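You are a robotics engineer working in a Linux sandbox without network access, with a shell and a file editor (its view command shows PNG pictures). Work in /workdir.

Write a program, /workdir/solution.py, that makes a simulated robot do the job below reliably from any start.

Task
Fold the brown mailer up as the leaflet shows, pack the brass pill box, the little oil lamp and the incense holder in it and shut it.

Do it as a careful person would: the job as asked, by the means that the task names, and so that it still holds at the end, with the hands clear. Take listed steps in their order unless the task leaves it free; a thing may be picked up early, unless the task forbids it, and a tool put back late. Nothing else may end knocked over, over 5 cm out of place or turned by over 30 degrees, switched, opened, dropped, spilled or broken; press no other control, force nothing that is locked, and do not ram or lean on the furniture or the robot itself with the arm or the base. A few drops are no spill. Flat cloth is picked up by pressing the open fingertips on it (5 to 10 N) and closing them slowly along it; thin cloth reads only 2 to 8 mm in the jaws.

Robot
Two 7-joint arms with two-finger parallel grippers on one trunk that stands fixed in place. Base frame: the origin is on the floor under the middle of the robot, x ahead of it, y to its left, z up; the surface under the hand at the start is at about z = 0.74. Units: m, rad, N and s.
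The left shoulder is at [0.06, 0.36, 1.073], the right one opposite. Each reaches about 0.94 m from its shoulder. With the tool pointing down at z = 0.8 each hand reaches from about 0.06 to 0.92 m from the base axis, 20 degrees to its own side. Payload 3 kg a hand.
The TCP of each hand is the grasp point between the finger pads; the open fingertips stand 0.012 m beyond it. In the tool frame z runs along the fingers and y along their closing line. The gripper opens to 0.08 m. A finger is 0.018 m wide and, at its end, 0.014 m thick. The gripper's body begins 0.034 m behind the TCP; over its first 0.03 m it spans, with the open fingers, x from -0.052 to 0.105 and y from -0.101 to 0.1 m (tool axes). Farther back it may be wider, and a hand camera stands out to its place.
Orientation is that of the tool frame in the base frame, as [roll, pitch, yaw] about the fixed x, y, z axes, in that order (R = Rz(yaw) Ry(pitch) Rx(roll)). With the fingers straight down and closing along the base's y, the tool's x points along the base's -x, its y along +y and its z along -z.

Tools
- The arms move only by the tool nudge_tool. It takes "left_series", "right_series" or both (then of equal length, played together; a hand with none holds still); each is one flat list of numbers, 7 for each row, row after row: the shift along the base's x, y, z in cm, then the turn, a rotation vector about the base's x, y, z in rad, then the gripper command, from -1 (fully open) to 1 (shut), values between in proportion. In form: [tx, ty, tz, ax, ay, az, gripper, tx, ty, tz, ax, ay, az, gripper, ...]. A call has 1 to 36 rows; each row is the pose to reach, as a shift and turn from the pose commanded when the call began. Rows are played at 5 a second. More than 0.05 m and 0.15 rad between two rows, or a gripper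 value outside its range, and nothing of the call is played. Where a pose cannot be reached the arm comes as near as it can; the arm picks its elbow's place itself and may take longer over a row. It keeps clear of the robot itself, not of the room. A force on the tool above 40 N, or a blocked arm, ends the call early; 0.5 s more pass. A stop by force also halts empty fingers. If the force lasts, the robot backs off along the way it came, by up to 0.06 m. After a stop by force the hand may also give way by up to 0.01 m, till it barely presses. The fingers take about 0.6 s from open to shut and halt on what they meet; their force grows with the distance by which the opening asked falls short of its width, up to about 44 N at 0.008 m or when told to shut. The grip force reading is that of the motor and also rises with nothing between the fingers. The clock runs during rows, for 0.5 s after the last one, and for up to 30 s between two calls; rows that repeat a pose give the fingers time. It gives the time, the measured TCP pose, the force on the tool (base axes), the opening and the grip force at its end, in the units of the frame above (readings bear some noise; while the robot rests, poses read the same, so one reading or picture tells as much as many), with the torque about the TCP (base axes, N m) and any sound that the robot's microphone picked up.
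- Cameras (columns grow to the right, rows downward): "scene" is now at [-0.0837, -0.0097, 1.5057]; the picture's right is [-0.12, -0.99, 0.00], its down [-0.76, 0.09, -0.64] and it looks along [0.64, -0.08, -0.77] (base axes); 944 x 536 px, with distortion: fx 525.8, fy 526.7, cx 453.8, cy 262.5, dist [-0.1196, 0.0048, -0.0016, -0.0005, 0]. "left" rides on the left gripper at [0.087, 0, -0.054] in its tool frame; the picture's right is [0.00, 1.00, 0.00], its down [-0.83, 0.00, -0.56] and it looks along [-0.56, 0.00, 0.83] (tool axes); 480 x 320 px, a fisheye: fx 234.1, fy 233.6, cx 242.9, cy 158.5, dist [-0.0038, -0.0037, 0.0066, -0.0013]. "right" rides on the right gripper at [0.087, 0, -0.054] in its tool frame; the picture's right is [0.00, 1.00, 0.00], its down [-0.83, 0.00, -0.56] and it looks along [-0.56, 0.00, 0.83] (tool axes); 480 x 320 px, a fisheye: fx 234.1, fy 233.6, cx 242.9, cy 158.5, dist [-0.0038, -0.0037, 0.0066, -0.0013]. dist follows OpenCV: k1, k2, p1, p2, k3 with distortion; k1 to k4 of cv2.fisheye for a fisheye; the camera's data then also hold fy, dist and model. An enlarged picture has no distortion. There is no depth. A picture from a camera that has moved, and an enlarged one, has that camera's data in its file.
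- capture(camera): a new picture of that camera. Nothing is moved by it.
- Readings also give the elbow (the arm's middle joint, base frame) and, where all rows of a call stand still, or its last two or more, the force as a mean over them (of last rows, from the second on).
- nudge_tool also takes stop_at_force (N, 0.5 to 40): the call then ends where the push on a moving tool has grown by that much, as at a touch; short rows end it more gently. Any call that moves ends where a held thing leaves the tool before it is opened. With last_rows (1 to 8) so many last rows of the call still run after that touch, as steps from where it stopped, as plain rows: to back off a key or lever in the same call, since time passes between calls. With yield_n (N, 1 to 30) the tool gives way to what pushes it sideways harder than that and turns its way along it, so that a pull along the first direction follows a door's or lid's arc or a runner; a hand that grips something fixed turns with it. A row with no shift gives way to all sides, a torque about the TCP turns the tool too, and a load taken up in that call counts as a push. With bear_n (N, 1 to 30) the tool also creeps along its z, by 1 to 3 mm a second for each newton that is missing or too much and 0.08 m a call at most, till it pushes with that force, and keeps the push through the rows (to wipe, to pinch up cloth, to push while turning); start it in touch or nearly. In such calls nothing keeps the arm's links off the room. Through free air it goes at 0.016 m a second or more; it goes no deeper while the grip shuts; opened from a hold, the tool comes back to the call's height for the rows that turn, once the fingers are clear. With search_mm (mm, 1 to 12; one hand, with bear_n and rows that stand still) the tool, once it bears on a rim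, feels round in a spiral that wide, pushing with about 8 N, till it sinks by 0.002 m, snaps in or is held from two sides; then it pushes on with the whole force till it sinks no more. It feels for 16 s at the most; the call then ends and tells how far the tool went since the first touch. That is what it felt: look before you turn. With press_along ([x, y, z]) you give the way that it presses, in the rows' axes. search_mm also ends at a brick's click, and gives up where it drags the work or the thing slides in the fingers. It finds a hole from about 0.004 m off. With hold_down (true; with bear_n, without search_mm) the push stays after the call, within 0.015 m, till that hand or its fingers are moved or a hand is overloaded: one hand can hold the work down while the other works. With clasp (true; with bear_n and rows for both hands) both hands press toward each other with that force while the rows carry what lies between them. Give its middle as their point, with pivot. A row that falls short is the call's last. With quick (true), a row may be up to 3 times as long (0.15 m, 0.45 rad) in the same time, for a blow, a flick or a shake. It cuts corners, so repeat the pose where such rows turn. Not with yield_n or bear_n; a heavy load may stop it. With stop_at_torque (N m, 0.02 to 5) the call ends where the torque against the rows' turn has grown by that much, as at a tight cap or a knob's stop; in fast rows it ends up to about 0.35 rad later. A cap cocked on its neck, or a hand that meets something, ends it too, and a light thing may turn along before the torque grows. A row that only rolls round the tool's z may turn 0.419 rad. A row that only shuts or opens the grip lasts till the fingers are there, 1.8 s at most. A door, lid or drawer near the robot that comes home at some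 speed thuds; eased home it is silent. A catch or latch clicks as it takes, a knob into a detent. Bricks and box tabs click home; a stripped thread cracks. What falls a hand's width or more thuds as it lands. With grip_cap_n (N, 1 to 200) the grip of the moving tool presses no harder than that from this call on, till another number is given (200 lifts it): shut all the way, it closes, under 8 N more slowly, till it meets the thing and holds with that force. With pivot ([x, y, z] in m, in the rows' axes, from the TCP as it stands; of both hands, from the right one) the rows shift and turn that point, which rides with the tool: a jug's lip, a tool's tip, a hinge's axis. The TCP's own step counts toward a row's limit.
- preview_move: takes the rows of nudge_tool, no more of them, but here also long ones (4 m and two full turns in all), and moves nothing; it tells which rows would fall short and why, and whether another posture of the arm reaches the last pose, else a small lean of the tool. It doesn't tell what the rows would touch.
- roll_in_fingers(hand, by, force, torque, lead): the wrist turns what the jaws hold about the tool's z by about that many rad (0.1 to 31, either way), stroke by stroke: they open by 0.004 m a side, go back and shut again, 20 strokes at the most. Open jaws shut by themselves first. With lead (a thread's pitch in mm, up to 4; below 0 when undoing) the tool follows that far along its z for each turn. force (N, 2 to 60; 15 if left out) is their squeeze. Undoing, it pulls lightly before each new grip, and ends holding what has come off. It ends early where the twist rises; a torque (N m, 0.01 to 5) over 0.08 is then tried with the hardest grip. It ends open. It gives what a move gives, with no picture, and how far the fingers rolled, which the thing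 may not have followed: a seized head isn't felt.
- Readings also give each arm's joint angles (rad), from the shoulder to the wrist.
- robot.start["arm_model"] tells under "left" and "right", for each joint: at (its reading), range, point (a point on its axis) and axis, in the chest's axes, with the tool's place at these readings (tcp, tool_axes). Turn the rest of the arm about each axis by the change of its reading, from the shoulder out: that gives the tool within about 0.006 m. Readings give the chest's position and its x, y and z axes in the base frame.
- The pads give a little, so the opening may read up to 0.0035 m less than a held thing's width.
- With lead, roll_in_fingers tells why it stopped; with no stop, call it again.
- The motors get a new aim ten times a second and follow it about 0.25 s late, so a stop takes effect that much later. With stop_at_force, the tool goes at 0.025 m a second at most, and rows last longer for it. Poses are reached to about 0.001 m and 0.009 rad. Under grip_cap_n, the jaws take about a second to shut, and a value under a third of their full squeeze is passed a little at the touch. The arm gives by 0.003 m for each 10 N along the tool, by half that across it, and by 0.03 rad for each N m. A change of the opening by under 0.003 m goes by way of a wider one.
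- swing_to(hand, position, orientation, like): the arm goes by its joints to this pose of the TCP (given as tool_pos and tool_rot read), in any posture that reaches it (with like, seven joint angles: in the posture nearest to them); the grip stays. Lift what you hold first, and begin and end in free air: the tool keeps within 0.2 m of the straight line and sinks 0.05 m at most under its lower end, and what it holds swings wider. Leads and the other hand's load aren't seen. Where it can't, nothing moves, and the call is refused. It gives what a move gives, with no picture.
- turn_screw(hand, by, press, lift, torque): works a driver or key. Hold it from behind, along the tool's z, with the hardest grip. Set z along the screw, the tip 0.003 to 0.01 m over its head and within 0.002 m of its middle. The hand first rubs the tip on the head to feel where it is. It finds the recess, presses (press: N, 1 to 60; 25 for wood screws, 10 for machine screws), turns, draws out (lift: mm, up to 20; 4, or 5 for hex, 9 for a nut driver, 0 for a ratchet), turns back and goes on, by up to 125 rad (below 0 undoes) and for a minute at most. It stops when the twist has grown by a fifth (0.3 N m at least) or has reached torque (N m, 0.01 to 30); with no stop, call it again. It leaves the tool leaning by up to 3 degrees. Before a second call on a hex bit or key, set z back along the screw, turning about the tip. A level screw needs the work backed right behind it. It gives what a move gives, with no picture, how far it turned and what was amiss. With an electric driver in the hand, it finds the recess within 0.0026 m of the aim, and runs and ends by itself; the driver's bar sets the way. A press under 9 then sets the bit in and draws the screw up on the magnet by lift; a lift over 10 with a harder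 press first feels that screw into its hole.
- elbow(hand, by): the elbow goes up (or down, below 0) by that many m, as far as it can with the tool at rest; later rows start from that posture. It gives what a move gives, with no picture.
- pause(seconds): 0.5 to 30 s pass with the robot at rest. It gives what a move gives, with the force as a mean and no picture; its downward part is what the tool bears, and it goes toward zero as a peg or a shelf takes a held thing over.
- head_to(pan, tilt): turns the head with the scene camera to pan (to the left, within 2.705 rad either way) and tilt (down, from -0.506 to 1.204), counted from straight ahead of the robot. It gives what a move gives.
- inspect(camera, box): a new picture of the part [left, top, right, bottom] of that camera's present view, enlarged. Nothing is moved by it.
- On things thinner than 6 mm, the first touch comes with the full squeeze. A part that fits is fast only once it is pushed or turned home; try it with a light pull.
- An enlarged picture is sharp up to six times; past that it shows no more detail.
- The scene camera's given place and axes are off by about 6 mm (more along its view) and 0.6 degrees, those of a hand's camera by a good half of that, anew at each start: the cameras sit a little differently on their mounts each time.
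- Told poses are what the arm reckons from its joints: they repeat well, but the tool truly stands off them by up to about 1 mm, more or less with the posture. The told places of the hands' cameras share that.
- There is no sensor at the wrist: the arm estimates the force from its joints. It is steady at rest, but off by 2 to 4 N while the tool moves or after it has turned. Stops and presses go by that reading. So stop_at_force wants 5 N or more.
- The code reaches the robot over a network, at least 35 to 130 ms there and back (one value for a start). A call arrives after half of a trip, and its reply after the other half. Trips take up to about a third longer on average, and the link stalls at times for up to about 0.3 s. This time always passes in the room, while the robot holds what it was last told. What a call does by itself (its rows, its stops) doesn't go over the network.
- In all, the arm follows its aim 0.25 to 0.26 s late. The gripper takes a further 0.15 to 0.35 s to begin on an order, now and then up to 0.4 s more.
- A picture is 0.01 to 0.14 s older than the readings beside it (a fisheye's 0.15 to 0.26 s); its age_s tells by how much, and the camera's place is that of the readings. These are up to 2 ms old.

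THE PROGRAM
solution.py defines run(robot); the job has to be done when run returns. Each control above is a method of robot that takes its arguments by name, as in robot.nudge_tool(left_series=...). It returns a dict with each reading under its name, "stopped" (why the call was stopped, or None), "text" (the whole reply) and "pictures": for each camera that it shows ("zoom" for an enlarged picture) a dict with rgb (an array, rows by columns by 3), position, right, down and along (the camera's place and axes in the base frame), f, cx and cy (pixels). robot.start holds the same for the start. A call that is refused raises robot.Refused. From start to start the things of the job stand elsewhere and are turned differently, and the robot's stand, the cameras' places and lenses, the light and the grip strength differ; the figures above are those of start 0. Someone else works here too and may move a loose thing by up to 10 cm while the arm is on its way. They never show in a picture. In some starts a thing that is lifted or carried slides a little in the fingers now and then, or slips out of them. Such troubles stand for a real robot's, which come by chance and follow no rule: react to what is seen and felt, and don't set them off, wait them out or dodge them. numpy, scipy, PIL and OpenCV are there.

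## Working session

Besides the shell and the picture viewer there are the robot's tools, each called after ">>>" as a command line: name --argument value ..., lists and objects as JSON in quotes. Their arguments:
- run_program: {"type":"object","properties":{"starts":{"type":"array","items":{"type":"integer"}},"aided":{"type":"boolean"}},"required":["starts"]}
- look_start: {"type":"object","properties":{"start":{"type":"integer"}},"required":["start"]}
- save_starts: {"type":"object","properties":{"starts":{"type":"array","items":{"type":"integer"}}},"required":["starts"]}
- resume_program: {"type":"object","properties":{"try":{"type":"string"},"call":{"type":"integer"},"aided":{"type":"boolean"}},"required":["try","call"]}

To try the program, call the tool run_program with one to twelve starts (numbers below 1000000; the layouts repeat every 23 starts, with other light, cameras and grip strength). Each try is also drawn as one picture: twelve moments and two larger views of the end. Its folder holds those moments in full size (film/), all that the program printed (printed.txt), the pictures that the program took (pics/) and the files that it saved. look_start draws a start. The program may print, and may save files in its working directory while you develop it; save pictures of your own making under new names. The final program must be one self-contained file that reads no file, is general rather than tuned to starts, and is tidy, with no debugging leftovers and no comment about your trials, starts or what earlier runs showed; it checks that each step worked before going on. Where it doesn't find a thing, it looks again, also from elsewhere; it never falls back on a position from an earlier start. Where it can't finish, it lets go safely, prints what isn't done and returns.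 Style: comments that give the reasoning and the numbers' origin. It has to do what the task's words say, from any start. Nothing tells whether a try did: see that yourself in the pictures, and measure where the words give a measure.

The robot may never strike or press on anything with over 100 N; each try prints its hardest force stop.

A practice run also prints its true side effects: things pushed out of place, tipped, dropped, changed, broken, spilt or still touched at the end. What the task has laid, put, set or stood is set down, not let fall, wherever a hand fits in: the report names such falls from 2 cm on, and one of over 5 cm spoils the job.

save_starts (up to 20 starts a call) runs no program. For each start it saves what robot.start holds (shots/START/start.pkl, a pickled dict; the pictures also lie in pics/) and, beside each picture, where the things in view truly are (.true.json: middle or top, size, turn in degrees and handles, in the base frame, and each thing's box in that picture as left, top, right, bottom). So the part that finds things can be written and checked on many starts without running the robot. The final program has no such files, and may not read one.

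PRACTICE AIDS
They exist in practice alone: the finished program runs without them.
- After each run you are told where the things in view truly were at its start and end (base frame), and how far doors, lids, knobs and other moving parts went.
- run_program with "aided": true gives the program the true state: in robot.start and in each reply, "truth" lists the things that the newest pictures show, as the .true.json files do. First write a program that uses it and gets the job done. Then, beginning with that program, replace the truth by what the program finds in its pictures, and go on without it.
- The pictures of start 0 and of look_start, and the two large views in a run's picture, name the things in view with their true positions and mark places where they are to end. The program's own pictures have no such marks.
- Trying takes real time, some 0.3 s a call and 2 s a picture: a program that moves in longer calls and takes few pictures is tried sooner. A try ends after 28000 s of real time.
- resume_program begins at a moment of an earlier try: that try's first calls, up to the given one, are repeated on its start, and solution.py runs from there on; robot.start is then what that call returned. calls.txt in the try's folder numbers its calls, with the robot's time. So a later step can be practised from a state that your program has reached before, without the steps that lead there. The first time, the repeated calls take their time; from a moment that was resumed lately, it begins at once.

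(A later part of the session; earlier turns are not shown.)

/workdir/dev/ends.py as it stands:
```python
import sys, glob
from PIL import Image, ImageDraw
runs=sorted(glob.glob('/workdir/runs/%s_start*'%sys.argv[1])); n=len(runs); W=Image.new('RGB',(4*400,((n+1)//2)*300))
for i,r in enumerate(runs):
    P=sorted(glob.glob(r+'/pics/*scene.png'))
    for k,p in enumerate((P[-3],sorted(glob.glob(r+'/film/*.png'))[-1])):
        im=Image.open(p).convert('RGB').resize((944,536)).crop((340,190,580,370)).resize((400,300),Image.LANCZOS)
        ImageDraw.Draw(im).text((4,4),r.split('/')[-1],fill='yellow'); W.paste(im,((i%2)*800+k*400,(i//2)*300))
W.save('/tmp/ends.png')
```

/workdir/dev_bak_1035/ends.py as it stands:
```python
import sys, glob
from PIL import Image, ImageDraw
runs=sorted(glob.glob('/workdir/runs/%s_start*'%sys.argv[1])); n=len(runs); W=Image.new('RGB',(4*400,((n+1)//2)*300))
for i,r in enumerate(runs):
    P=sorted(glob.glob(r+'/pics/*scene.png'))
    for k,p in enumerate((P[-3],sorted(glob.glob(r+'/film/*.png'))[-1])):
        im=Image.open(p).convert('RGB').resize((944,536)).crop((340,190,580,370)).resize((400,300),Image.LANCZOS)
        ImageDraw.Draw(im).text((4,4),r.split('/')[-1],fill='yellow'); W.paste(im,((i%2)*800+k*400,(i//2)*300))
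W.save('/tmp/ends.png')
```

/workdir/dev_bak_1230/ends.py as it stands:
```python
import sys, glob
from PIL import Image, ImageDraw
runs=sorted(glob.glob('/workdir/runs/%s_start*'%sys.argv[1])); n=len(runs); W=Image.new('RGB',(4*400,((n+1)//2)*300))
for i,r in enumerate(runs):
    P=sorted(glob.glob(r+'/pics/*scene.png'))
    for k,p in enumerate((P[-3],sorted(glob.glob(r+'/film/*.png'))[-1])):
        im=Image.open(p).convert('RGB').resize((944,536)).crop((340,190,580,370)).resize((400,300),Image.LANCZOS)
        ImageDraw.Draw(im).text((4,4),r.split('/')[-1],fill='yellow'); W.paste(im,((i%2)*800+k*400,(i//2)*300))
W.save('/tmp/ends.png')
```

>>> run_program --starts '[95,96,98,99,100,101,104,105,108,110]'

```text
start 95: the program ran to its end; ended at 823 s after 307 calls; force stops 0; side effects: none; picture: runs/070_start95/film.png
truly, at the start (base frame, m): brown mailer middle [0.561, -0.122, 0.741], turned -70.0 degrees; brass pill box middle [0.594, 0.328, 0.751], turned -45.0 degrees; brown mailer inside top [0.564, -0.121, 0.743], turned -70.0 degrees; little oil lamp middle [0.719, -0.328, 0.75], turned 99.0 degrees; incense holder middle [0.565, -0.364, 0.751], turned -134.0 degrees; brown mailer right front ear middle [0.521, -0.265, 0.741], turned to -0.0 degrees (shut 90.0, open 0.0); brown mailer right inner wall middle [0.63, -0.309, 0.741], turned to 0.0 degrees (shut 90.0, open 0.0); brown mailer right wall top middle [0.618, -0.277, 0.741], turned to 0.0 degrees (shut 90.0, open 0.0); brown mailer right outer wall middle [0.606, -0.244, 0.741], turned to -0.0 degrees (shut 90.0, open 0.0); brown mailer left lid wing middle [0.686, 0.042, 0.741], turned to 0.0 degrees (shut 90.0, open 0.0); brown mailer left back ear middle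 [0.6, 0.02, 0.741], turned to 0.0 degrees (shut 90.0, open 0.0); brown mailer front wall middle [0.478, -0.153, 0.741], turned to 0.0 degrees (shut 90.0, open 0.0); brown mailer right back ear middle [0.684, -0.205, 0.741], turned to 0.0 degrees (shut 90.0, open 0.0); brown mailer left inner wall middle [0.492, 0.064, 0.741], turned to 0.0 degrees (shut 90.0, open 0.0); brown mailer left wall top middle [0.503, 0.032, 0.741], turned to 0.0 degrees (shut 90.0, open 0.0); brown mailer left outer wall middle [0.516, -0.001, 0.741], turned to -0.0 degrees (shut 90.0, open 0.0)
truly, at the end (base frame, m): 
truly, parts that move: brown mailer right front ear turns from 90 (shut) to 0 (open) degrees: -0 at the start, -26.6 to 140.8 on the way, 89.5 at the end; brown mailer right inner wall turns from 90 (shut) to 0 (open) degrees: 0 at the start, 0 to 108.5 on the way, 89.9 at the end; brown mailer right wall top turns from 90 (shut) to 0 (open) degrees: 0 at the start, 0 to 99 on the way, 89.5 at the end; brown mailer right outer wall turns from 90 (shut) to 0 (open) degrees: -0 at the start, -0 to 90.4 on the way, 89.6 at the end; brown mailer left lid wing turns from 90 (shut) to 0 (open) degrees: 0 at the start, 0 to 156.2 on the way, 92.4 at the end; brown mailer left back ear turns from 90 (shut) to 0 (open) degrees: 0 at the start, -1.5 to 128.2 on the way, 89.5 at the end; brown mailer front wall turns from 90 (shut) to 0 (open) degrees: 0 at the start, 0 to 146 on the way, 89.1 at the end; brown mailer right back ear turns from 90 (shut) to 0 (open) degrees: 0 at the start, -1.5 to 128.8 on the way, 89.5 at the end
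trying again: stopped in row 11 (left hand): the held thing left the tool; the commanded pose is now the measured one
The mailer is folded, packed and shut.

start 96: the program ran to its end; ended at 756 s after 258 calls; force stops 0; side effects: none; picture: runs/070_start96/film.png
truly, at the start (base frame, m): brown mailer middle [0.561, 0.033, 0.741], turned -77.0 degrees; brass pill box middle [0.478, 0.372, 0.751], turned 30.0 degrees; brown mailer inside top [0.565, 0.034, 0.743], turned -77.0 degrees; little oil lamp middle [0.476, -0.382, 0.75], turned -171.0 degrees; incense holder middle [0.552, -0.402, 0.751], turned -13.0 degrees; brown mailer left back ear middle [0.619, 0.169, 0.741], turned to 0.0 degrees (shut 90.0, open 0.0); brown mailer left wall top middle [0.524, 0.194, 0.741], turned to 0.0 degrees (shut 90.0, open 0.0); brown mailer left inner wall middle [0.517, 0.227, 0.741], turned to 0.0 degrees (shut 90.0, open 0.0); brown mailer left outer wall middle [0.532, 0.16, 0.741], turned to -0.0 degrees (shut 90.0, open 0.0); brown mailer left lid wing middle [0.707, 0.179, 0.741], turned to 0.0 degrees (shut 90.0, open 0.0); brown mailer left front ear middle [0.45, 0.131, 0.741], turned to -0.0 degrees (shut 90.0, open 0.0); brown mailer back wall middle [0.647, 0.052, 0.741], turned to -0.0 degrees (shut 90.0, open 0.0); brown mailer lid middle [0.731, 0.071, 0.741], turned to -0.0 degrees (shut 90.0, open 0.0); brown mailer right inner wall middle [0.605, -0.161, 0.741], turned to 0.0 degrees (shut 90.0, open 0.0); brown mailer front wall middle [0.475, 0.013, 0.741], turned to 0.0 degrees (shut 90.0, open 0.0); brown mailer right wall top middle [0.597, -0.128, 0.741], turned to 0.0 degrees (shut 90.0, open 0.0)
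truly, at the end (base frame, m): lantern column middle [0.612, -0.83, 0.8], turned -90.0 degrees; lantern column middle [0.612, -0.88, 0.8], turned -90.0 degrees; brown mailer right wall top middle [0.488, -0.096, 0.805], turned to 88.8 degrees (shut 90.0, open 0.0)
truly, parts that move: brown mailer left back ear turns from 90 (shut) to 0 (open) degrees: 0 at the start, -1.6 to 127.8 on the way, 89.5 at the end; brown mailer left wall top turns from 90 (shut) to 0 (open) degrees: 0 at the start, -0.5 to 99.1 on the way, 88.9 at the end; brown mailer left inner wall turns from 90 (shut) to 0 (open) degrees: 0 at the start, 0 to 110.5 on the way, 90.4 at the end; brown mailer left outer wall turns from 90 (shut) to 0 (open) degrees: -0 at the start, -0 to 90.4 on the way, 89.6 at the end; brown mailer left lid wing turns from 90 (shut) to 0 (open) degrees: 0 at the start, 0 to 160.2 on the way, 94.8 at the end; brown mailer left front ear turns from 90 (shut) to 0 (open) degrees: -0 at the start, -27 to 138.4 on the way, 89.5 at the end; brown mailer back wall turns from 90 (shut) to 0 (open) degrees: -0 at the start, -0 to 93.4 on the way, 91.2 at the end; brown mailer lid turns from 90 (shut) to 0 (open) degrees: -0 at the start, -1.2 to 91.2 on the way, 91.2 at the end
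The mailer is folded, packed and shut.

start 98: the program ran to its end; ended at 811 s after 296 calls; force stops 0; side effects: none; picture: runs/070_start98/film.png
truly, at the start (base frame, m): brown mailer middle [0.553, -0.176, 0.741], turned -95.0 degrees; brass pill box middle [0.574, 0.16, 0.751], turned 135.0 degrees; brown mailer inside top [0.557, -0.177, 0.743], turned -95.0 degrees; little oil lamp middle [0.762, -0.383, 0.75], turned 9.0 degrees; incense holder middle [0.615, -0.424, 0.751], turned 95.0 degrees; brown mailer left inner wall middle [0.568, 0.022, 0.741], turned to 0.0 degrees (shut 90.0, open 0.0); brown mailer left wall top middle [0.566, -0.012, 0.741], turned to 0.0 degrees (shut 90.0, open 0.0); brown mailer left outer wall middle [0.563, -0.047, 0.741], turned to -0.0 degrees (shut 90.0, open 0.0); brown mailer left back ear middle [0.648, -0.063, 0.741], turned to 0.0 degrees (shut 90.0, open 0.0); brown mailer left front ear middle [0.476, -0.05, 0.741], turned to -0.0 degrees (shut 90.0, open 0.0); brown mailer right inner wall middle [0.537, -0.375, 0.741], turned to 0.0 degrees (shut 90.0, open 0.0); brown mailer right wall top middle [0.54, -0.341, 0.741], turned to 0.0 degrees (shut 90.0, open 0.0); brown mailer left lid wing middle [0.736, -0.08, 0.741], turned to 0.0 degrees (shut 90.0, open 0.0); brown mailer right outer wall middle [0.542, -0.306, 0.741], turned to -0.0 degrees (shut 90.0, open 0.0); brown mailer back wall middle [0.641, -0.183, 0.741], turned to -0.0 degrees (shut 90.0, open 0.0); brown mailer front wall middle [0.465, -0.169, 0.741], turned to 0.0 degrees (shut 90.0, open 0.0)
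truly, at the end (base frame, m): brown mailer right wall top middle [0.492, -0.097, 0.805], turned to 89.0 degrees (shut 90.0, open 0.0)
truly, parts that move: brown mailer left inner wall turns from 90 (shut) to 0 (open) degrees: 0 at the start, 0 to 108.2 on the way, 90.9 at the end; brown mailer left wall top turns from 90 (shut) to 0 (open) degrees: 0 at the start, -0.5 to 99.2 on the way, 88.4 at the end; brown mailer left outer wall turns from 90 (shut) to 0 (open) degrees: -0 at the start, -0 to 90.4 on the way, 89.6 at the end; brown mailer left back ear turns from 90 (shut) to 0 (open) degrees: 0 at the start, -1.9 to 127.8 on the way, 89.5 at the end; brown mailer left front ear turns from 90 (shut) to 0 (open) degrees: -0 at the start, -27.9 to 139.5 on the way, 89.5 at the end; brown mailer right inner wall turns from 90 (shut) to 0 (open) degrees: 0 at the start, 0 to 109.4 on the way, 90.3 at the end; brown mailer right wall top turns from 90 (shut) to 0 (open) degrees: 0 at the start, -0.1 to 99.1 on the way, 89 at the end; brown mailer left lid wing turns from 90 (shut) to 0 (open) degrees: 0 at the start, 0 to 160.4 on the way, 94.8 at the end
trying again: stopped in row 5 (right hand): the force on the tool changed by as much as was asked; the commanded pose now lies on the row's line, as far along as the tool got
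The mailer is folded, packed and shut.

start 99: the program ran to its end; ended at 789 s after 275 calls; force stops 0; side effects: none; picture: runs/070_start99/film.png
truly, at the start (base frame, m): brown mailer middle [0.472, -0.102, 0.741], turned -98.0 degrees; brass pill box middle [0.478, 0.19, 0.751], turned 78.0 degrees; brown mailer inside top [0.476, -0.103, 0.743], turned -98.0 degrees; little oil lamp middle [0.499, -0.506, 0.75], turned -98.0 degrees; incense holder middle [0.653, -0.318, 0.751], turned 59.0 degrees; brown mailer left outer wall middle [0.49, 0.026, 0.741], turned to -0.0 degrees (shut 90.0, open 0.0); brown mailer left wall top middle [0.495, 0.061, 0.741], turned to 0.0 degrees (shut 90.0, open 0.0); brown mailer left inner wall middle [0.5, 0.095, 0.741], turned to 0.0 degrees (shut 90.0, open 0.0); brown mailer right inner wall middle [0.444, -0.3, 0.741], turned to 0.0 degrees (shut 90.0, open 0.0); brown mailer left front ear middle [0.403, 0.029, 0.741], turned to -0.0 degrees (shut 90.0, open 0.0); brown mailer left back ear middle [0.575, 0.004, 0.741], turned to 0.0 degrees (shut 90.0, open 0.0); brown mailer right wall top middle [0.449, -0.266, 0.741], turned to 0.0 degrees (shut 90.0, open 0.0); brown mailer right back ear middle [0.541, -0.233, 0.741], turned to 0.0 degrees (shut 90.0, open 0.0); brown mailer right outer wall middle [0.454, -0.231, 0.741], turned to -0.0 degrees (shut 90.0, open 0.0); brown mailer front wall middle [0.385, -0.09, 0.741], turned to 0.0 degrees (shut 90.0, open 0.0); brown mailer right lid wing middle [0.629, -0.236, 0.741], turned to 0.0 degrees (shut 90.0, open 0.0)
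truly, at the end (base frame, m): brown mailer right wall top middle [0.438, -0.102, 0.805], turned to 88.3 degrees (shut 90.0, open 0.0); brown mailer right outer wall middle [0.438, -0.105, 0.773], turned to 89.6 degrees (shut 90.0, open 0.0)
truly, parts that move: brown mailer left outer wall turns from 90 (shut) to 0 (open) degrees: -0 at the start, -0 to 90.4 on the way, 89.6 at the end; brown mailer left wall top turns from 90 (shut) to 0 (open) degrees: 0 at the start, -0.6 to 99.1 on the way, 87.5 at the end; brown mailer left inner wall turns from 90 (shut) to 0 (open) degrees: 0 at the start, 0 to 116.3 on the way, 91.9 at the end; brown mailer right inner wall turns from 90 (shut) to 0 (open) degrees: 0 at the start, 0 to 111.5 on the way, 91 at the end; brown mailer left front ear turns from 90 (shut) to 0 (open) degrees: -0 at the start, -26.6 to 139.4 on the way, 89.5 at the end; brown mailer left back ear turns from 90 (shut) to 0 (open) degrees: 0 at the start, -1.6 to 129.6 on the way, 89.5 at the end; brown mailer right wall top turns from 90 (shut) to 0 (open) degrees: 0 at the start, -0.1 to 98.1 on the way, 88.3 at the end; brown mailer right back ear turns from 90 (shut) to 0 (open) degrees: 0 at the start, -1.6 to 123.3 on the way, 89.5 at the end
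The mailer is folded, packed and shut.

start 100: the program ran to its end; ended at 867 s after 315 calls; force stops 0; side effects: none; picture: runs/070_start100/film.png
truly, at the start (base frame, m): brown mailer middle [0.518, -0.027, 0.741], turned -94.0 degrees; brass pill box middle [0.621, 0.305, 0.751], turned 2.0 degrees; brown mailer inside top [0.522, -0.027, 0.743], turned -94.0 degrees; little oil lamp middle [0.819, -0.299, 0.75], turned 127.0 degrees; incense holder middle [0.709, -0.226, 0.751], turned 120.0 degrees; brown mailer left wall top middle [0.529, 0.138, 0.741], turned to 0.0 degrees (shut 90.0, open 0.0); brown mailer left inner wall middle [0.531, 0.172, 0.741], turned to 0.0 degrees (shut 90.0, open 0.0); brown mailer left back ear middle [0.612, 0.087, 0.741], turned to 0.0 degrees (shut 90.0, open 0.0); brown mailer left outer wall middle [0.527, 0.103, 0.741], turned to -0.0 degrees (shut 90.0, open 0.0); brown mailer left lid wing middle [0.7, 0.072, 0.741], turned to 0.0 degrees (shut 90.0, open 0.0); brown mailer left front ear middle [0.44, 0.099, 0.741], turned to -0.0 degrees (shut 90.0, open 0.0); brown mailer back wall middle [0.606, -0.033, 0.741], turned to -0.0 degrees (shut 90.0, open 0.0); brown mailer lid middle [0.692, -0.038, 0.741], turned to -0.0 degrees (shut 90.0, open 0.0); brown mailer right inner wall middle [0.505, -0.225, 0.741], turned to 0.0 degrees (shut 90.0, open 0.0); brown mailer front wall middle [0.431, -0.021, 0.741], turned to 0.0 degrees (shut 90.0, open 0.0); brown mailer right wall top middle [0.507, -0.191, 0.741], turned to 0.0 degrees (shut 90.0, open 0.0)
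truly, at the end (base frame, m): lantern column middle [0.612, -0.83, 0.8], turned -90.0 degrees; lantern column middle [0.612, -0.88, 0.8], turned -90.0 degrees
truly, parts that move: brown mailer left wall top turns from 90 (shut) to 0 (open) degrees: 0 at the start, -0.6 to 99.1 on the way, 89.2 at the end; brown mailer left inner wall turns from 90 (shut) to 0 (open) degrees: 0 at the start, 0 to 110.1 on the way, 90.2 at the end; brown mailer left back ear turns from 90 (shut) to 0 (open) degrees: 0 at the start, -2.1 to 130.4 on the way, 89.5 at the end; brown mailer left outer wall turns from 90 (shut) to 0 (open) degrees: -0 at the start, -0 to 90.4 on the way, 89.6 at the end; brown mailer left lid wing turns from 90 (shut) to 0 (open) degrees: 0 at the start, 0 to 160.2 on the way, 94.8 at the end; brown mailer left front ear turns from 90 (shut) to 0 (open) degrees: -0 at the start, -26.3 to 139.9 on the way, 89.5 at the end; brown mailer back wall turns from 90 (shut) to 0 (open) degrees: -0 at the start, -0 to 95.5 on the way, 91.2 at the end; brown mailer lid turns from 90 (shut) to 0 (open) degrees: -0 at the start, -2.7 to 91.2 on the way, 91.2 at the end
trying again: stopped in row 4 (right hand): the held thing left the tool; the commanded pose is now the measured one
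trying again: stopped in row 13 (right hand): the held thing left the tool; the commanded pose is now the measured one
The mailer is folded, packed and shut.

start 101: the program ran to its end; ended at 820 s after 286 calls; force stops 0; side effects: none; picture: runs/070_start101/film.png
truly, at the start (base frame, m): brown mailer middle [0.574, 0.016, 0.741], turned -95.0 degrees; brass pill box middle [0.748, 0.362, 0.751], turned 105.0 degrees; brown mailer inside top [0.578, 0.016, 0.743], turned -95.0 degrees; little oil lamp middle [0.58, -0.299, 0.75], turned 128.0 degrees; incense holder middle [0.791, -0.204, 0.751], turned 92.0 degrees; brown mailer left inner wall middle [0.592, 0.215, 0.741], turned to 0.0 degrees (shut 90.0, open 0.0); brown mailer right inner wall middle [0.557, -0.182, 0.741], turned to 0.0 degrees (shut 90.0, open 0.0); brown mailer left wall top middle [0.589, 0.181, 0.741], turned to 0.0 degrees (shut 90.0, open 0.0); brown mailer right wall top middle [0.56, -0.148, 0.741], turned to 0.0 degrees (shut 90.0, open 0.0); brown mailer left outer wall middle [0.586, 0.146, 0.741], turned to -0.0 degrees (shut 90.0, open 0.0); brown mailer right outer wall middle [0.563, -0.113, 0.741], turned to -0.0 degrees (shut 90.0, open 0.0); brown mailer right back ear middle [0.65, -0.111, 0.741], turned to 0.0 degrees (shut 90.0, open 0.0); brown mailer left front ear middle [0.498, 0.143, 0.741], turned to -0.0 degrees (shut 90.0, open 0.0); brown mailer left back ear middle [0.671, 0.128, 0.741], turned to 0.0 degrees (shut 90.0, open 0.0); brown mailer right lid wing middle [0.739, -0.109, 0.741], turned to 0.0 degrees (shut 90.0, open 0.0); brown mailer right front ear middle [0.477, -0.096, 0.741], turned to -0.0 degrees (shut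 90.0, open 0.0)
truly, at the end (base frame, m): lantern column middle [0.662, -0.83, 0.8], turned -90.0 degrees
truly, parts that move: brown mailer left inner wall turns from 90 (shut) to 0 (open) degrees: 0 at the start, 0 to 108.7 on the way, 95.5 at the end; brown mailer right inner wall turns from 90 (shut) to 0 (open) degrees: 0 at the start, 0 to 111.7 on the way, 94.5 at the end; brown mailer left wall top turns from 90 (shut) to 0 (open) degrees: 0 at the start, -0.5 to 99.2 on the way, 83.8 at the end; brown mailer right wall top turns from 90 (shut) to 0 (open) degrees: 0 at the start, 0 to 99.3 on the way, 84.8 at the end; brown mailer left outer wall turns from 90 (shut) to 0 (open) degrees: -0 at the start, -0 to 90.4 on the way, 89.6 at the end; brown mailer right outer wall turns from 90 (shut) to 0 (open) degrees: -0 at the start, -0.4 to 90.4 on the way, 89.6 at the end; brown mailer right back ear turns from 90 (shut) to 0 (open) degrees: 0 at the start, -0.8 to 130.2 on the way, 89.5 at the end; brown mailer left front ear turns from 90 (shut) to 0 (open) degrees: -0 at the start, -23.4 to 139.2 on the way, 89.5 at the end
trying again: stopped in row 5 (right hand): the held thing left the tool; the commanded pose is now the measured one
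The mailer is folded, packed and shut.

start 104: the program ran to its end; ended at 804 s after 278 calls; force stops 0; side effects: none; picture: runs/070_start104/film.png
truly, at the start (base frame, m): brown mailer middle [0.57, -0.115, 0.741], turned -98.0 degrees; brass pill box middle [0.578, 0.217, 0.751], turned -30.0 degrees; brown mailer inside top [0.574, -0.115, 0.743], turned -98.0 degrees; little oil lamp middle [0.693, -0.393, 0.75], turned -100.0 degrees; incense holder middle [0.606, -0.416, 0.751], turned 167.0 degrees; brown mailer right inner wall middle [0.542, -0.312, 0.741], turned to 0.0 degrees (shut 90.0, open 0.0); brown mailer right wall top middle [0.547, -0.278, 0.741], turned to 0.0 degrees (shut 90.0, open 0.0); brown mailer right outer wall middle [0.552, -0.243, 0.741], turned to -0.0 degrees (shut 90.0, open 0.0); brown mailer left front ear middle [0.5, 0.016, 0.741], turned to -0.0 degrees (shut 90.0, open 0.0); brown mailer right front ear middle [0.467, -0.222, 0.741], turned to -0.0 degrees (shut 90.0, open 0.0); brown mailer right back ear middle [0.639, -0.245, 0.741], turned to 0.0 degrees (shut 90.0, open 0.0); brown mailer left wall top middle [0.592, 0.049, 0.741], turned to 0.0 degrees (shut 90.0, open 0.0); brown mailer left outer wall middle [0.588, 0.014, 0.741], turned to -0.0 degrees (shut 90.0, open 0.0); brown mailer left inner wall middle [0.597, 0.083, 0.741], turned to 0.0 degrees (shut 90.0, open 0.0); brown mailer front wall middle [0.483, -0.103, 0.741], turned to 0.0 degrees (shut 90.0, open 0.0); brown mailer right lid wing middle [0.728, -0.248, 0.741], turned to 0.0 degrees (shut 90.0, open 0.0)
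truly, at the end (base frame, m): 
truly, parts that move: brown mailer right inner wall turns from 90 (shut) to 0 (open) degrees: 0 at the start, -0.1 to 109.9 on the way, 91 at the end; brown mailer right wall top turns from 90 (shut) to 0 (open) degrees: 0 at the start, 0 to 99.3 on the way, 88.4 at the end; brown mailer right outer wall turns from 90 (shut) to 0 (open) degrees: -0 at the start, -0.5 to 90.4 on the way, 89.6 at the end; brown mailer left front ear turns from 90 (shut) to 0 (open) degrees: -0 at the start, -26.7 to 137.9 on the way, 89.5 at the end; brown mailer right front ear turns from 90 (shut) to 0 (open) degrees: -0 at the start, -26.7 to 137.4 on the way, 89.5 at the end; brown mailer right back ear turns from 90 (shut) to 0 (open) degrees: 0 at the start, -1.8 to 128.8 on the way, 89.5 at the end; brown mailer left wall top turns from 90 (shut) to 0 (open) degrees: 0 at the start, -0.5 to 99.1 on the way, 87.6 at the end; brown mailer left outer wall turns from 90 (shut) to 0 (open) degrees: -0 at the start, -0 to 90.4 on the way, 89.6 at the end
trying again: the fingers missed the pill box
The mailer is folded, packed and shut.

start 105: the program ran to its end; ended at 747 s after 260 calls; force stops 0; side effects: none; picture: runs/070_start105/film.png
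truly, at the start (base frame, m): brown mailer middle [0.525, -0.145, 0.741], turned -93.0 degrees; brass pill box middle [0.611, 0.196, 0.751], turned 147.0 degrees; brown mailer inside top [0.529, -0.146, 0.743], turned -93.0 degrees; little oil lamp middle [0.523, -0.503, 0.75], turned 25.0 degrees; incense holder middle [0.761, -0.39, 0.751], turned -137.0 degrees; brown mailer left back ear middle [0.617, -0.029, 0.741], turned to 0.0 degrees (shut 90.0, open 0.0); brown mailer left lid wing middle [0.704, -0.043, 0.741], turned to 0.0 degrees (shut 90.0, open 0.0); brown mailer left outer wall middle [0.531, -0.016, 0.741], turned to -0.0 degrees (shut 90.0, open 0.0); brown mailer left wall top middle [0.532, 0.019, 0.741], turned to 0.0 degrees (shut 90.0, open 0.0); brown mailer left inner wall middle [0.534, 0.053, 0.741], turned to 0.0 degrees (shut 90.0, open 0.0); brown mailer back wall middle [0.613, -0.149, 0.741], turned to -0.0 degrees (shut 90.0, open 0.0); brown mailer lid middle [0.699, -0.153, 0.741], turned to -0.0 degrees (shut 90.0, open 0.0); brown mailer left front ear middle [0.444, -0.022, 0.741], turned to -0.0 degrees (shut 90.0, open 0.0); brown mailer tuck flap middle [0.782, -0.157, 0.741], turned to -0.0 degrees (shut 90.0, open 0.0); brown mailer right front ear middle [0.433, -0.261, 0.741], turned to -0.0 degrees (shut 90.0, open 0.0); brown mailer front wall middle [0.437, -0.142, 0.741], turned to 0.0 degrees (shut 90.0, open 0.0)
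truly, at the end (base frame, m): brown mailer left wall top middle [0.486, 0.096, 0.805], turned to 88.2 degrees (shut 90.0, open 0.0)
truly, parts that move: brown mailer left back ear turns from 90 (shut) to 0 (open) degrees: 0 at the start, -1.8 to 128.9 on the way, 89.5 at the end; brown mailer left lid wing turns from 90 (shut) to 0 (open) degrees: 0 at the start, 0 to 159.7 on the way, 94.4 at the end; brown mailer left outer wall turns from 90 (shut) to 0 (open) degrees: -0 at the start, -0 to 90.4 on the way, 89.6 at the end; brown mailer left wall top turns from 90 (shut) to 0 (open) degrees: 0 at the start, -0.6 to 99.1 on the way, 88.2 at the end; brown mailer left inner wall turns from 90 (shut) to 0 (open) degrees: 0 at the start, 0 to 106.9 on the way, 91.2 at the end; brown mailer back wall turns from 90 (shut) to 0 (open) degrees: -0 at the start, -0 to 94.1 on the way, 91.2 at the end; brown mailer lid turns from 90 (shut) to 0 (open) degrees: -0 at the start, -1.2 to 91.2 on the way, 91.2 at the end; brown mailer left front ear turns from 90 (shut) to 0 (open) degrees: -0 at the start, -27.9 to 138.1 on the way, 89.5 at the end
The mailer is folded, packed and shut.

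start 108: the program ran to its end; ended at 809 s after 288 calls; force stops 0; side effects: none; picture: runs/070_start108/film.png
truly, at the start (base frame, m): brown mailer middle [0.555, -0.063, 0.741], turned -87.0 degrees; brass pill box middle [0.644, 0.236, 0.751], turned -134.0 degrees; brown mailer inside top [0.559, -0.063, 0.743], turned -87.0 degrees; little oil lamp middle [0.58, -0.348, 0.75], turned -93.0 degrees; incense holder middle [0.726, -0.265, 0.751], turned 34.0 degrees; brown mailer right inner wall middle [0.565, -0.262, 0.741], turned to 0.0 degrees (shut 90.0, open 0.0); brown mailer right wall top middle [0.563, -0.228, 0.741], turned to 0.0 degrees (shut 90.0, open 0.0); brown mailer right outer wall middle [0.562, -0.193, 0.741], turned to -0.0 degrees (shut 90.0, open 0.0); brown mailer left wall top middle [0.548, 0.102, 0.741], turned to 0.0 degrees (shut 90.0, open 0.0); brown mailer left inner wall middle [0.546, 0.136, 0.741], turned to 0.0 degrees (shut 90.0, open 0.0); brown mailer left outer wall middle [0.549, 0.067, 0.741], turned to -0.0 degrees (shut 90.0, open 0.0); brown mailer right front ear middle [0.475, -0.187, 0.741], turned to -0.0 degrees (shut 90.0, open 0.0); brown mailer right back ear middle [0.648, -0.179, 0.741], turned to 0.0 degrees (shut 90.0, open 0.0); brown mailer left back ear middle [0.636, 0.061, 0.741], turned to 0.0 degrees (shut 90.0, open 0.0); brown mailer left front ear middle [0.463, 0.053, 0.741], turned to -0.0 degrees (shut 90.0, open 0.0); brown mailer right lid wing middle [0.735, -0.165, 0.741], turned to 0.0 degrees (shut 90.0, open 0.0)
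truly, at the end (base frame, m): lantern column middle [0.662, -0.78, 0.8], turned -90.0 degrees; lantern column middle [0.662, -0.83, 0.8], turned -90.0 degrees
truly, parts that move: brown mailer right inner wall turns from 90 (shut) to 0 (open) degrees: 0 at the start, 0 to 110.9 on the way, 92.3 at the end; brown mailer right wall top turns from 90 (shut) to 0 (open) degrees: 0 at the start, 0 to 98.9 on the way, 87 at the end; brown mailer right outer wall turns from 90 (shut) to 0 (open) degrees: -0 at the start, -0 to 90.4 on the way, 89.6 at the end; brown mailer left wall top turns from 90 (shut) to 0 (open) degrees: 0 at the start, -0.5 to 99.2 on the way, 88 at the end; brown mailer left inner wall turns from 90 (shut) to 0 (open) degrees: 0 at the start, 0 to 100.8 on the way, 91.3 at the end; brown mailer left outer wall turns from 90 (shut) to 0 (open) degrees: -0 at the start, -0 to 90.4 on the way, 89.6 at the end; brown mailer right front ear turns from 90 (shut) to 0 (open) degrees: -0 at the start, -24.7 to 139.6 on the way, 89.5 at the end; brown mailer right back ear turns from 90 (shut) to 0 (open) degrees: 0 at the start, -1.1 to 128.4 on the way, 89.5 at the end
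The mailer is folded, packed and shut.

start 110: the program ran to its end; ended at 783 s after 279 calls; force stops 0; side effects: none; picture: runs/070_start110/film.png
truly, at the start (base frame, m): brown mailer middle [0.55, -0.016, 0.741], turned -105.0 degrees; brass pill box middle [0.651, 0.501, 0.751], turned 171.0 degrees; brown mailer inside top [0.554, -0.017, 0.743], turned -105.0 degrees; little oil lamp middle [0.795, -0.253, 0.75], turned -24.0 degrees; incense holder middle [0.504, -0.34, 0.751], turned 165.0 degrees; brown mailer left front ear middle [0.497, 0.122, 0.741], turned to -0.0 degrees (shut 90.0, open 0.0); brown mailer left inner wall middle [0.601, 0.176, 0.741], turned to 0.0 degrees (shut 90.0, open 0.0); brown mailer left wall top middle [0.592, 0.143, 0.741], turned to 0.0 degrees (shut 90.0, open 0.0); brown mailer left outer wall middle [0.583, 0.109, 0.741], turned to -0.0 degrees (shut 90.0, open 0.0); brown mailer right wall top middle [0.507, -0.176, 0.741], turned to 0.0 degrees (shut 90.0, open 0.0); brown mailer right inner wall middle [0.499, -0.209, 0.741], turned to 0.0 degrees (shut 90.0, open 0.0); brown mailer right outer wall middle [0.516, -0.142, 0.741], turned to -0.0 degrees (shut 90.0, open 0.0); brown mailer front wall middle [0.465, 0.006, 0.741], turned to 0.0 degrees (shut 90.0, open 0.0); brown mailer right back ear middle [0.603, -0.155, 0.741], turned to 0.0 degrees (shut 90.0, open 0.0); brown mailer right front ear middle [0.435, -0.11, 0.741], turned to -0.0 degrees (shut 90.0, open 0.0); brown mailer left back ear middle [0.664, 0.077, 0.741], turned to 0.0 degrees (shut 90.0, open 0.0)
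truly, at the end (base frame, m): lantern column middle [0.612, -0.73, 0.8], turned -90.0 degrees; lantern column middle [0.612, -0.78, 0.8], turned -90.0 degrees; lantern column middle [0.612, -0.83, 0.8], turned -90.0 degrees; pierced brass panel middle [0.748, -0.753, 0.799], turned -30.0 degrees; lantern column middle [0.612, -0.88, 0.8], turned -90.0 degrees; column board middle [0.612, -0.855, 0.754], turned -90.0 degrees; brown mailer left wall top middle [0.487, 0.107, 0.805], turned to 88.7 degrees (shut 90.0, open 0.0); brown mailer left outer wall middle [0.487, 0.111, 0.773], turned to 89.6 degrees (shut 90.0, open 0.0)
truly, parts that move: brown mailer left front ear turns from 90 (shut) to 0 (open) degrees: -0 at the start, -27.5 to 138.1 on the way, 89.5 at the end; brown mailer left inner wall turns from 90 (shut) to 0 (open) degrees: 0 at the start, 0 to 119.2 on the way, 90.7 at the end; brown mailer left wall top turns from 90 (shut) to 0 (open) degrees: 0 at the start, -0.6 to 99.1 on the way, 88.7 at the end; brown mailer left outer wall turns from 90 (shut) to 0 (open) degrees: -0 at the start, -0 to 90.4 on the way, 89.6 at the end; brown mailer right wall top turns from 90 (shut) to 0 (open) degrees: 0 at the start, 0 to 99.4 on the way, 88.4 at the end; brown mailer right inner wall turns from 90 (shut) to 0 (open) degrees: 0 at the start, 0 to 111.9 on the way, 91 at the end; brown mailer right outer wall turns from 90 (shut) to 0 (open) degrees: -0 at the start, -0 to 90.4 on the way, 89.6 at the end; brown mailer front wall turns from 90 (shut) to 0 (open) degrees: 0 at the start, 0 to 146.3 on the way, 88.8 at the end
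The mailer is folded, packed and shut.
```

```bash
cd /workdir && cmp solution.py dev/final_069.py && echo same && python dev/ends.py 070
```

```text
same
```

View /tmp/ends.png

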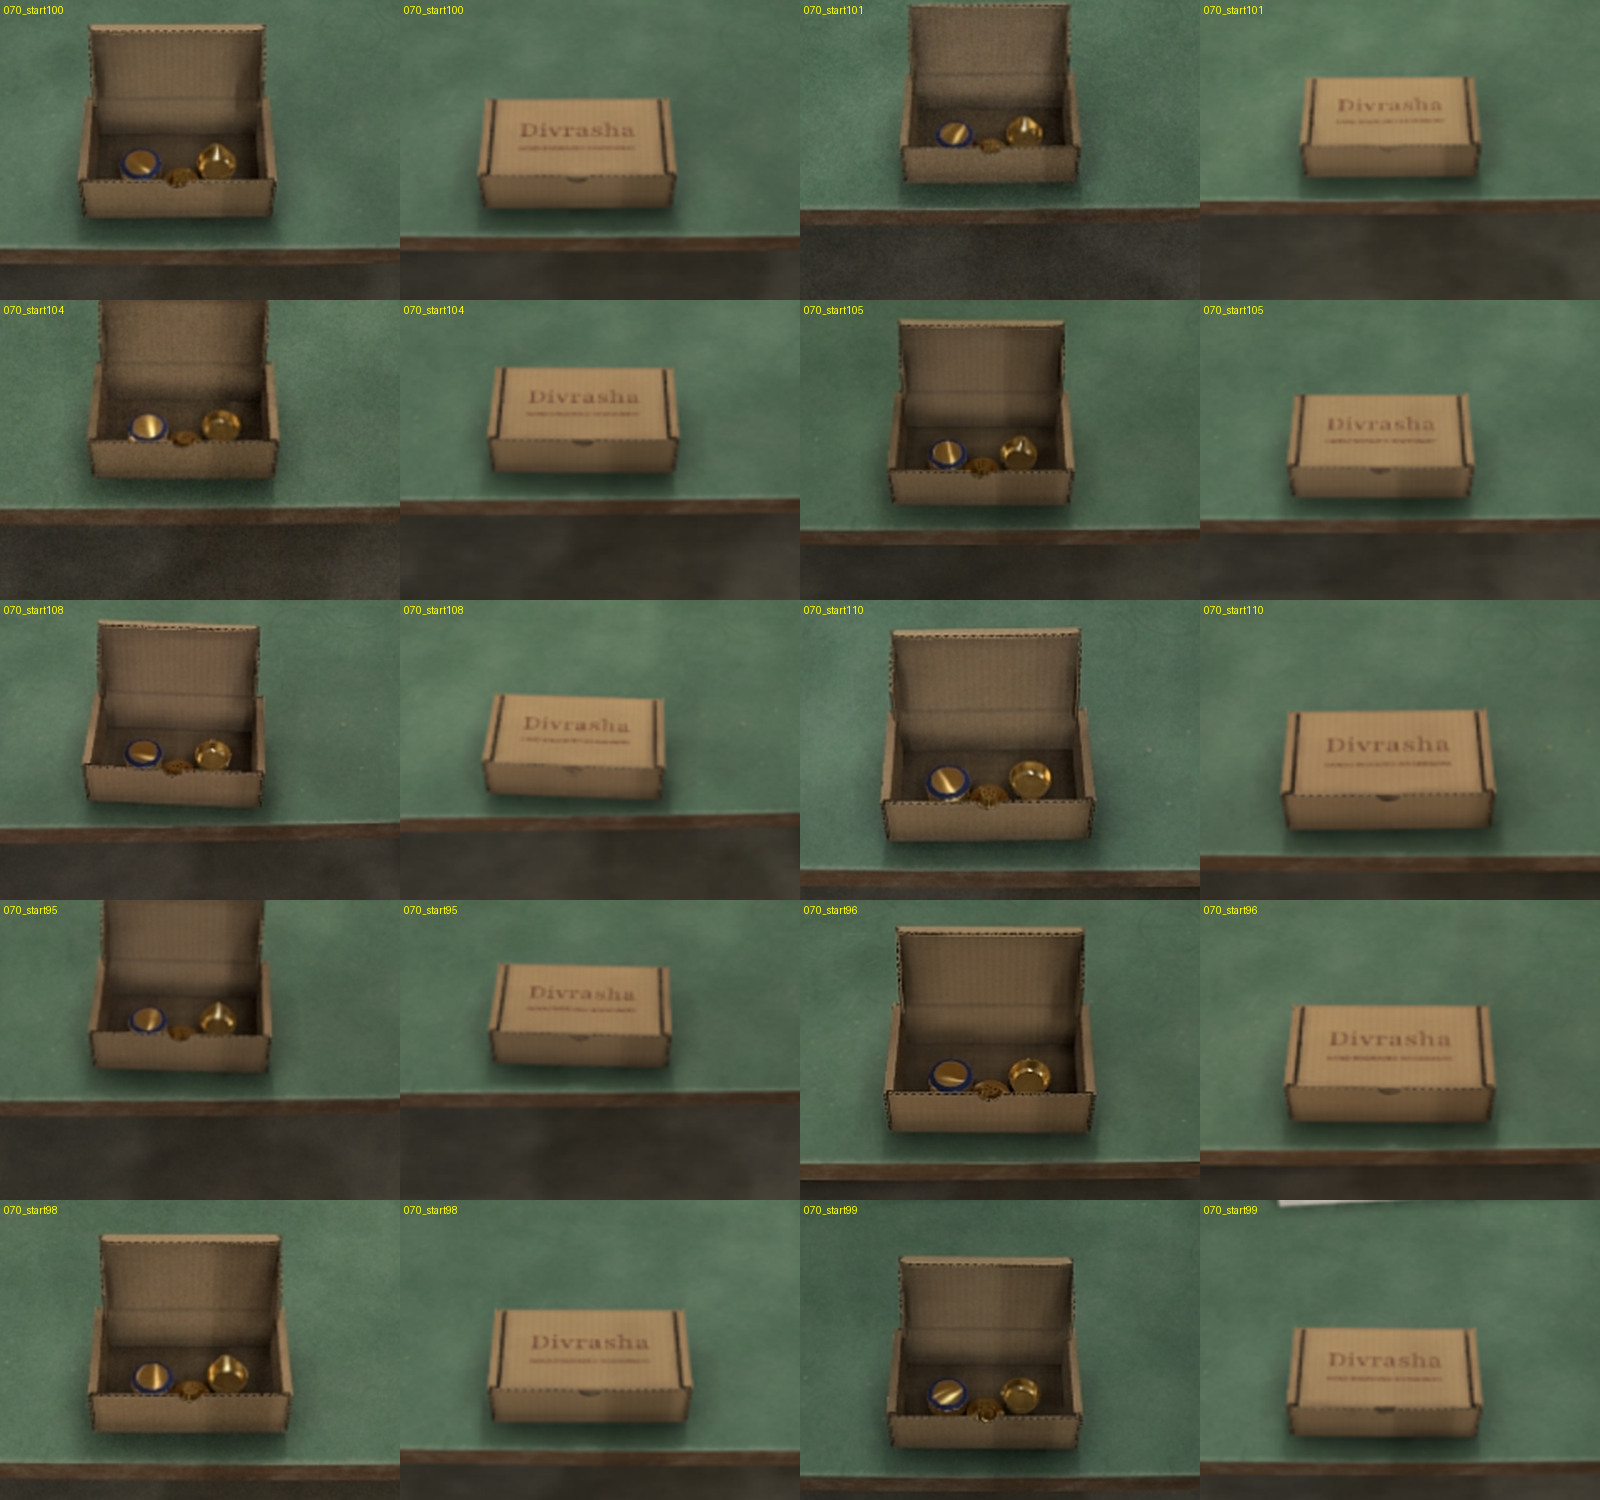

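```bash
cd /workdir && python dev/ends.py 069 && python -c "
import cv2; im=cv2.imread('/tmp/ends.png'); cv2.imwrite('/tmp/v.png',im[:300,:800])"; cmp solution.py runs/070_start95/solution.py && echo "same as tried"; grep -nE "open\(|truth|imwrite|pickle|\.log\(|TODO|debug|[Ss]tart [0-9]|earlier run|trial" solution.py; grep -n "print(" solution.py; cat runs/070_start*/printed.txt | sort | uniq -c
```

```text
same as tried
719:            print("trying again:", why)
858:                print("trying again:", why)
1208:                print("trying again:", why)
1272:            print("Gave up:", why, "- not done:", ", ".join(name for name, _ in steps[done:]))
1277:    print("The mailer is folded, packed and shut.")
     10 The mailer is folded, packed and shut.
      1 trying again: stopped in row 11 (left hand): the held thing left the tool; the commanded pose is now the measured one
      1 trying again: stopped in row 13 (right hand): the held thing left the tool; the commanded pose is now the measured one
      1 trying again: stopped in row 4 (right hand): the held thing left the tool; the commanded pose is now the measured one
      1 trying again: stopped in row 5 (right hand): the force on the tool changed by as much as was asked; the commanded pose now lies on the row's line, as far along as the tool got
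      1 trying again: stopped in row 5 (right hand): the held thing left the tool; the commanded pose is now the measured one
      1 trying again: the fingers missed the pill box
```

View /tmp/v.png

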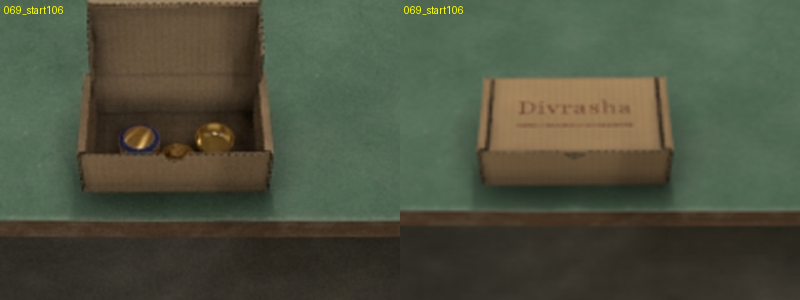

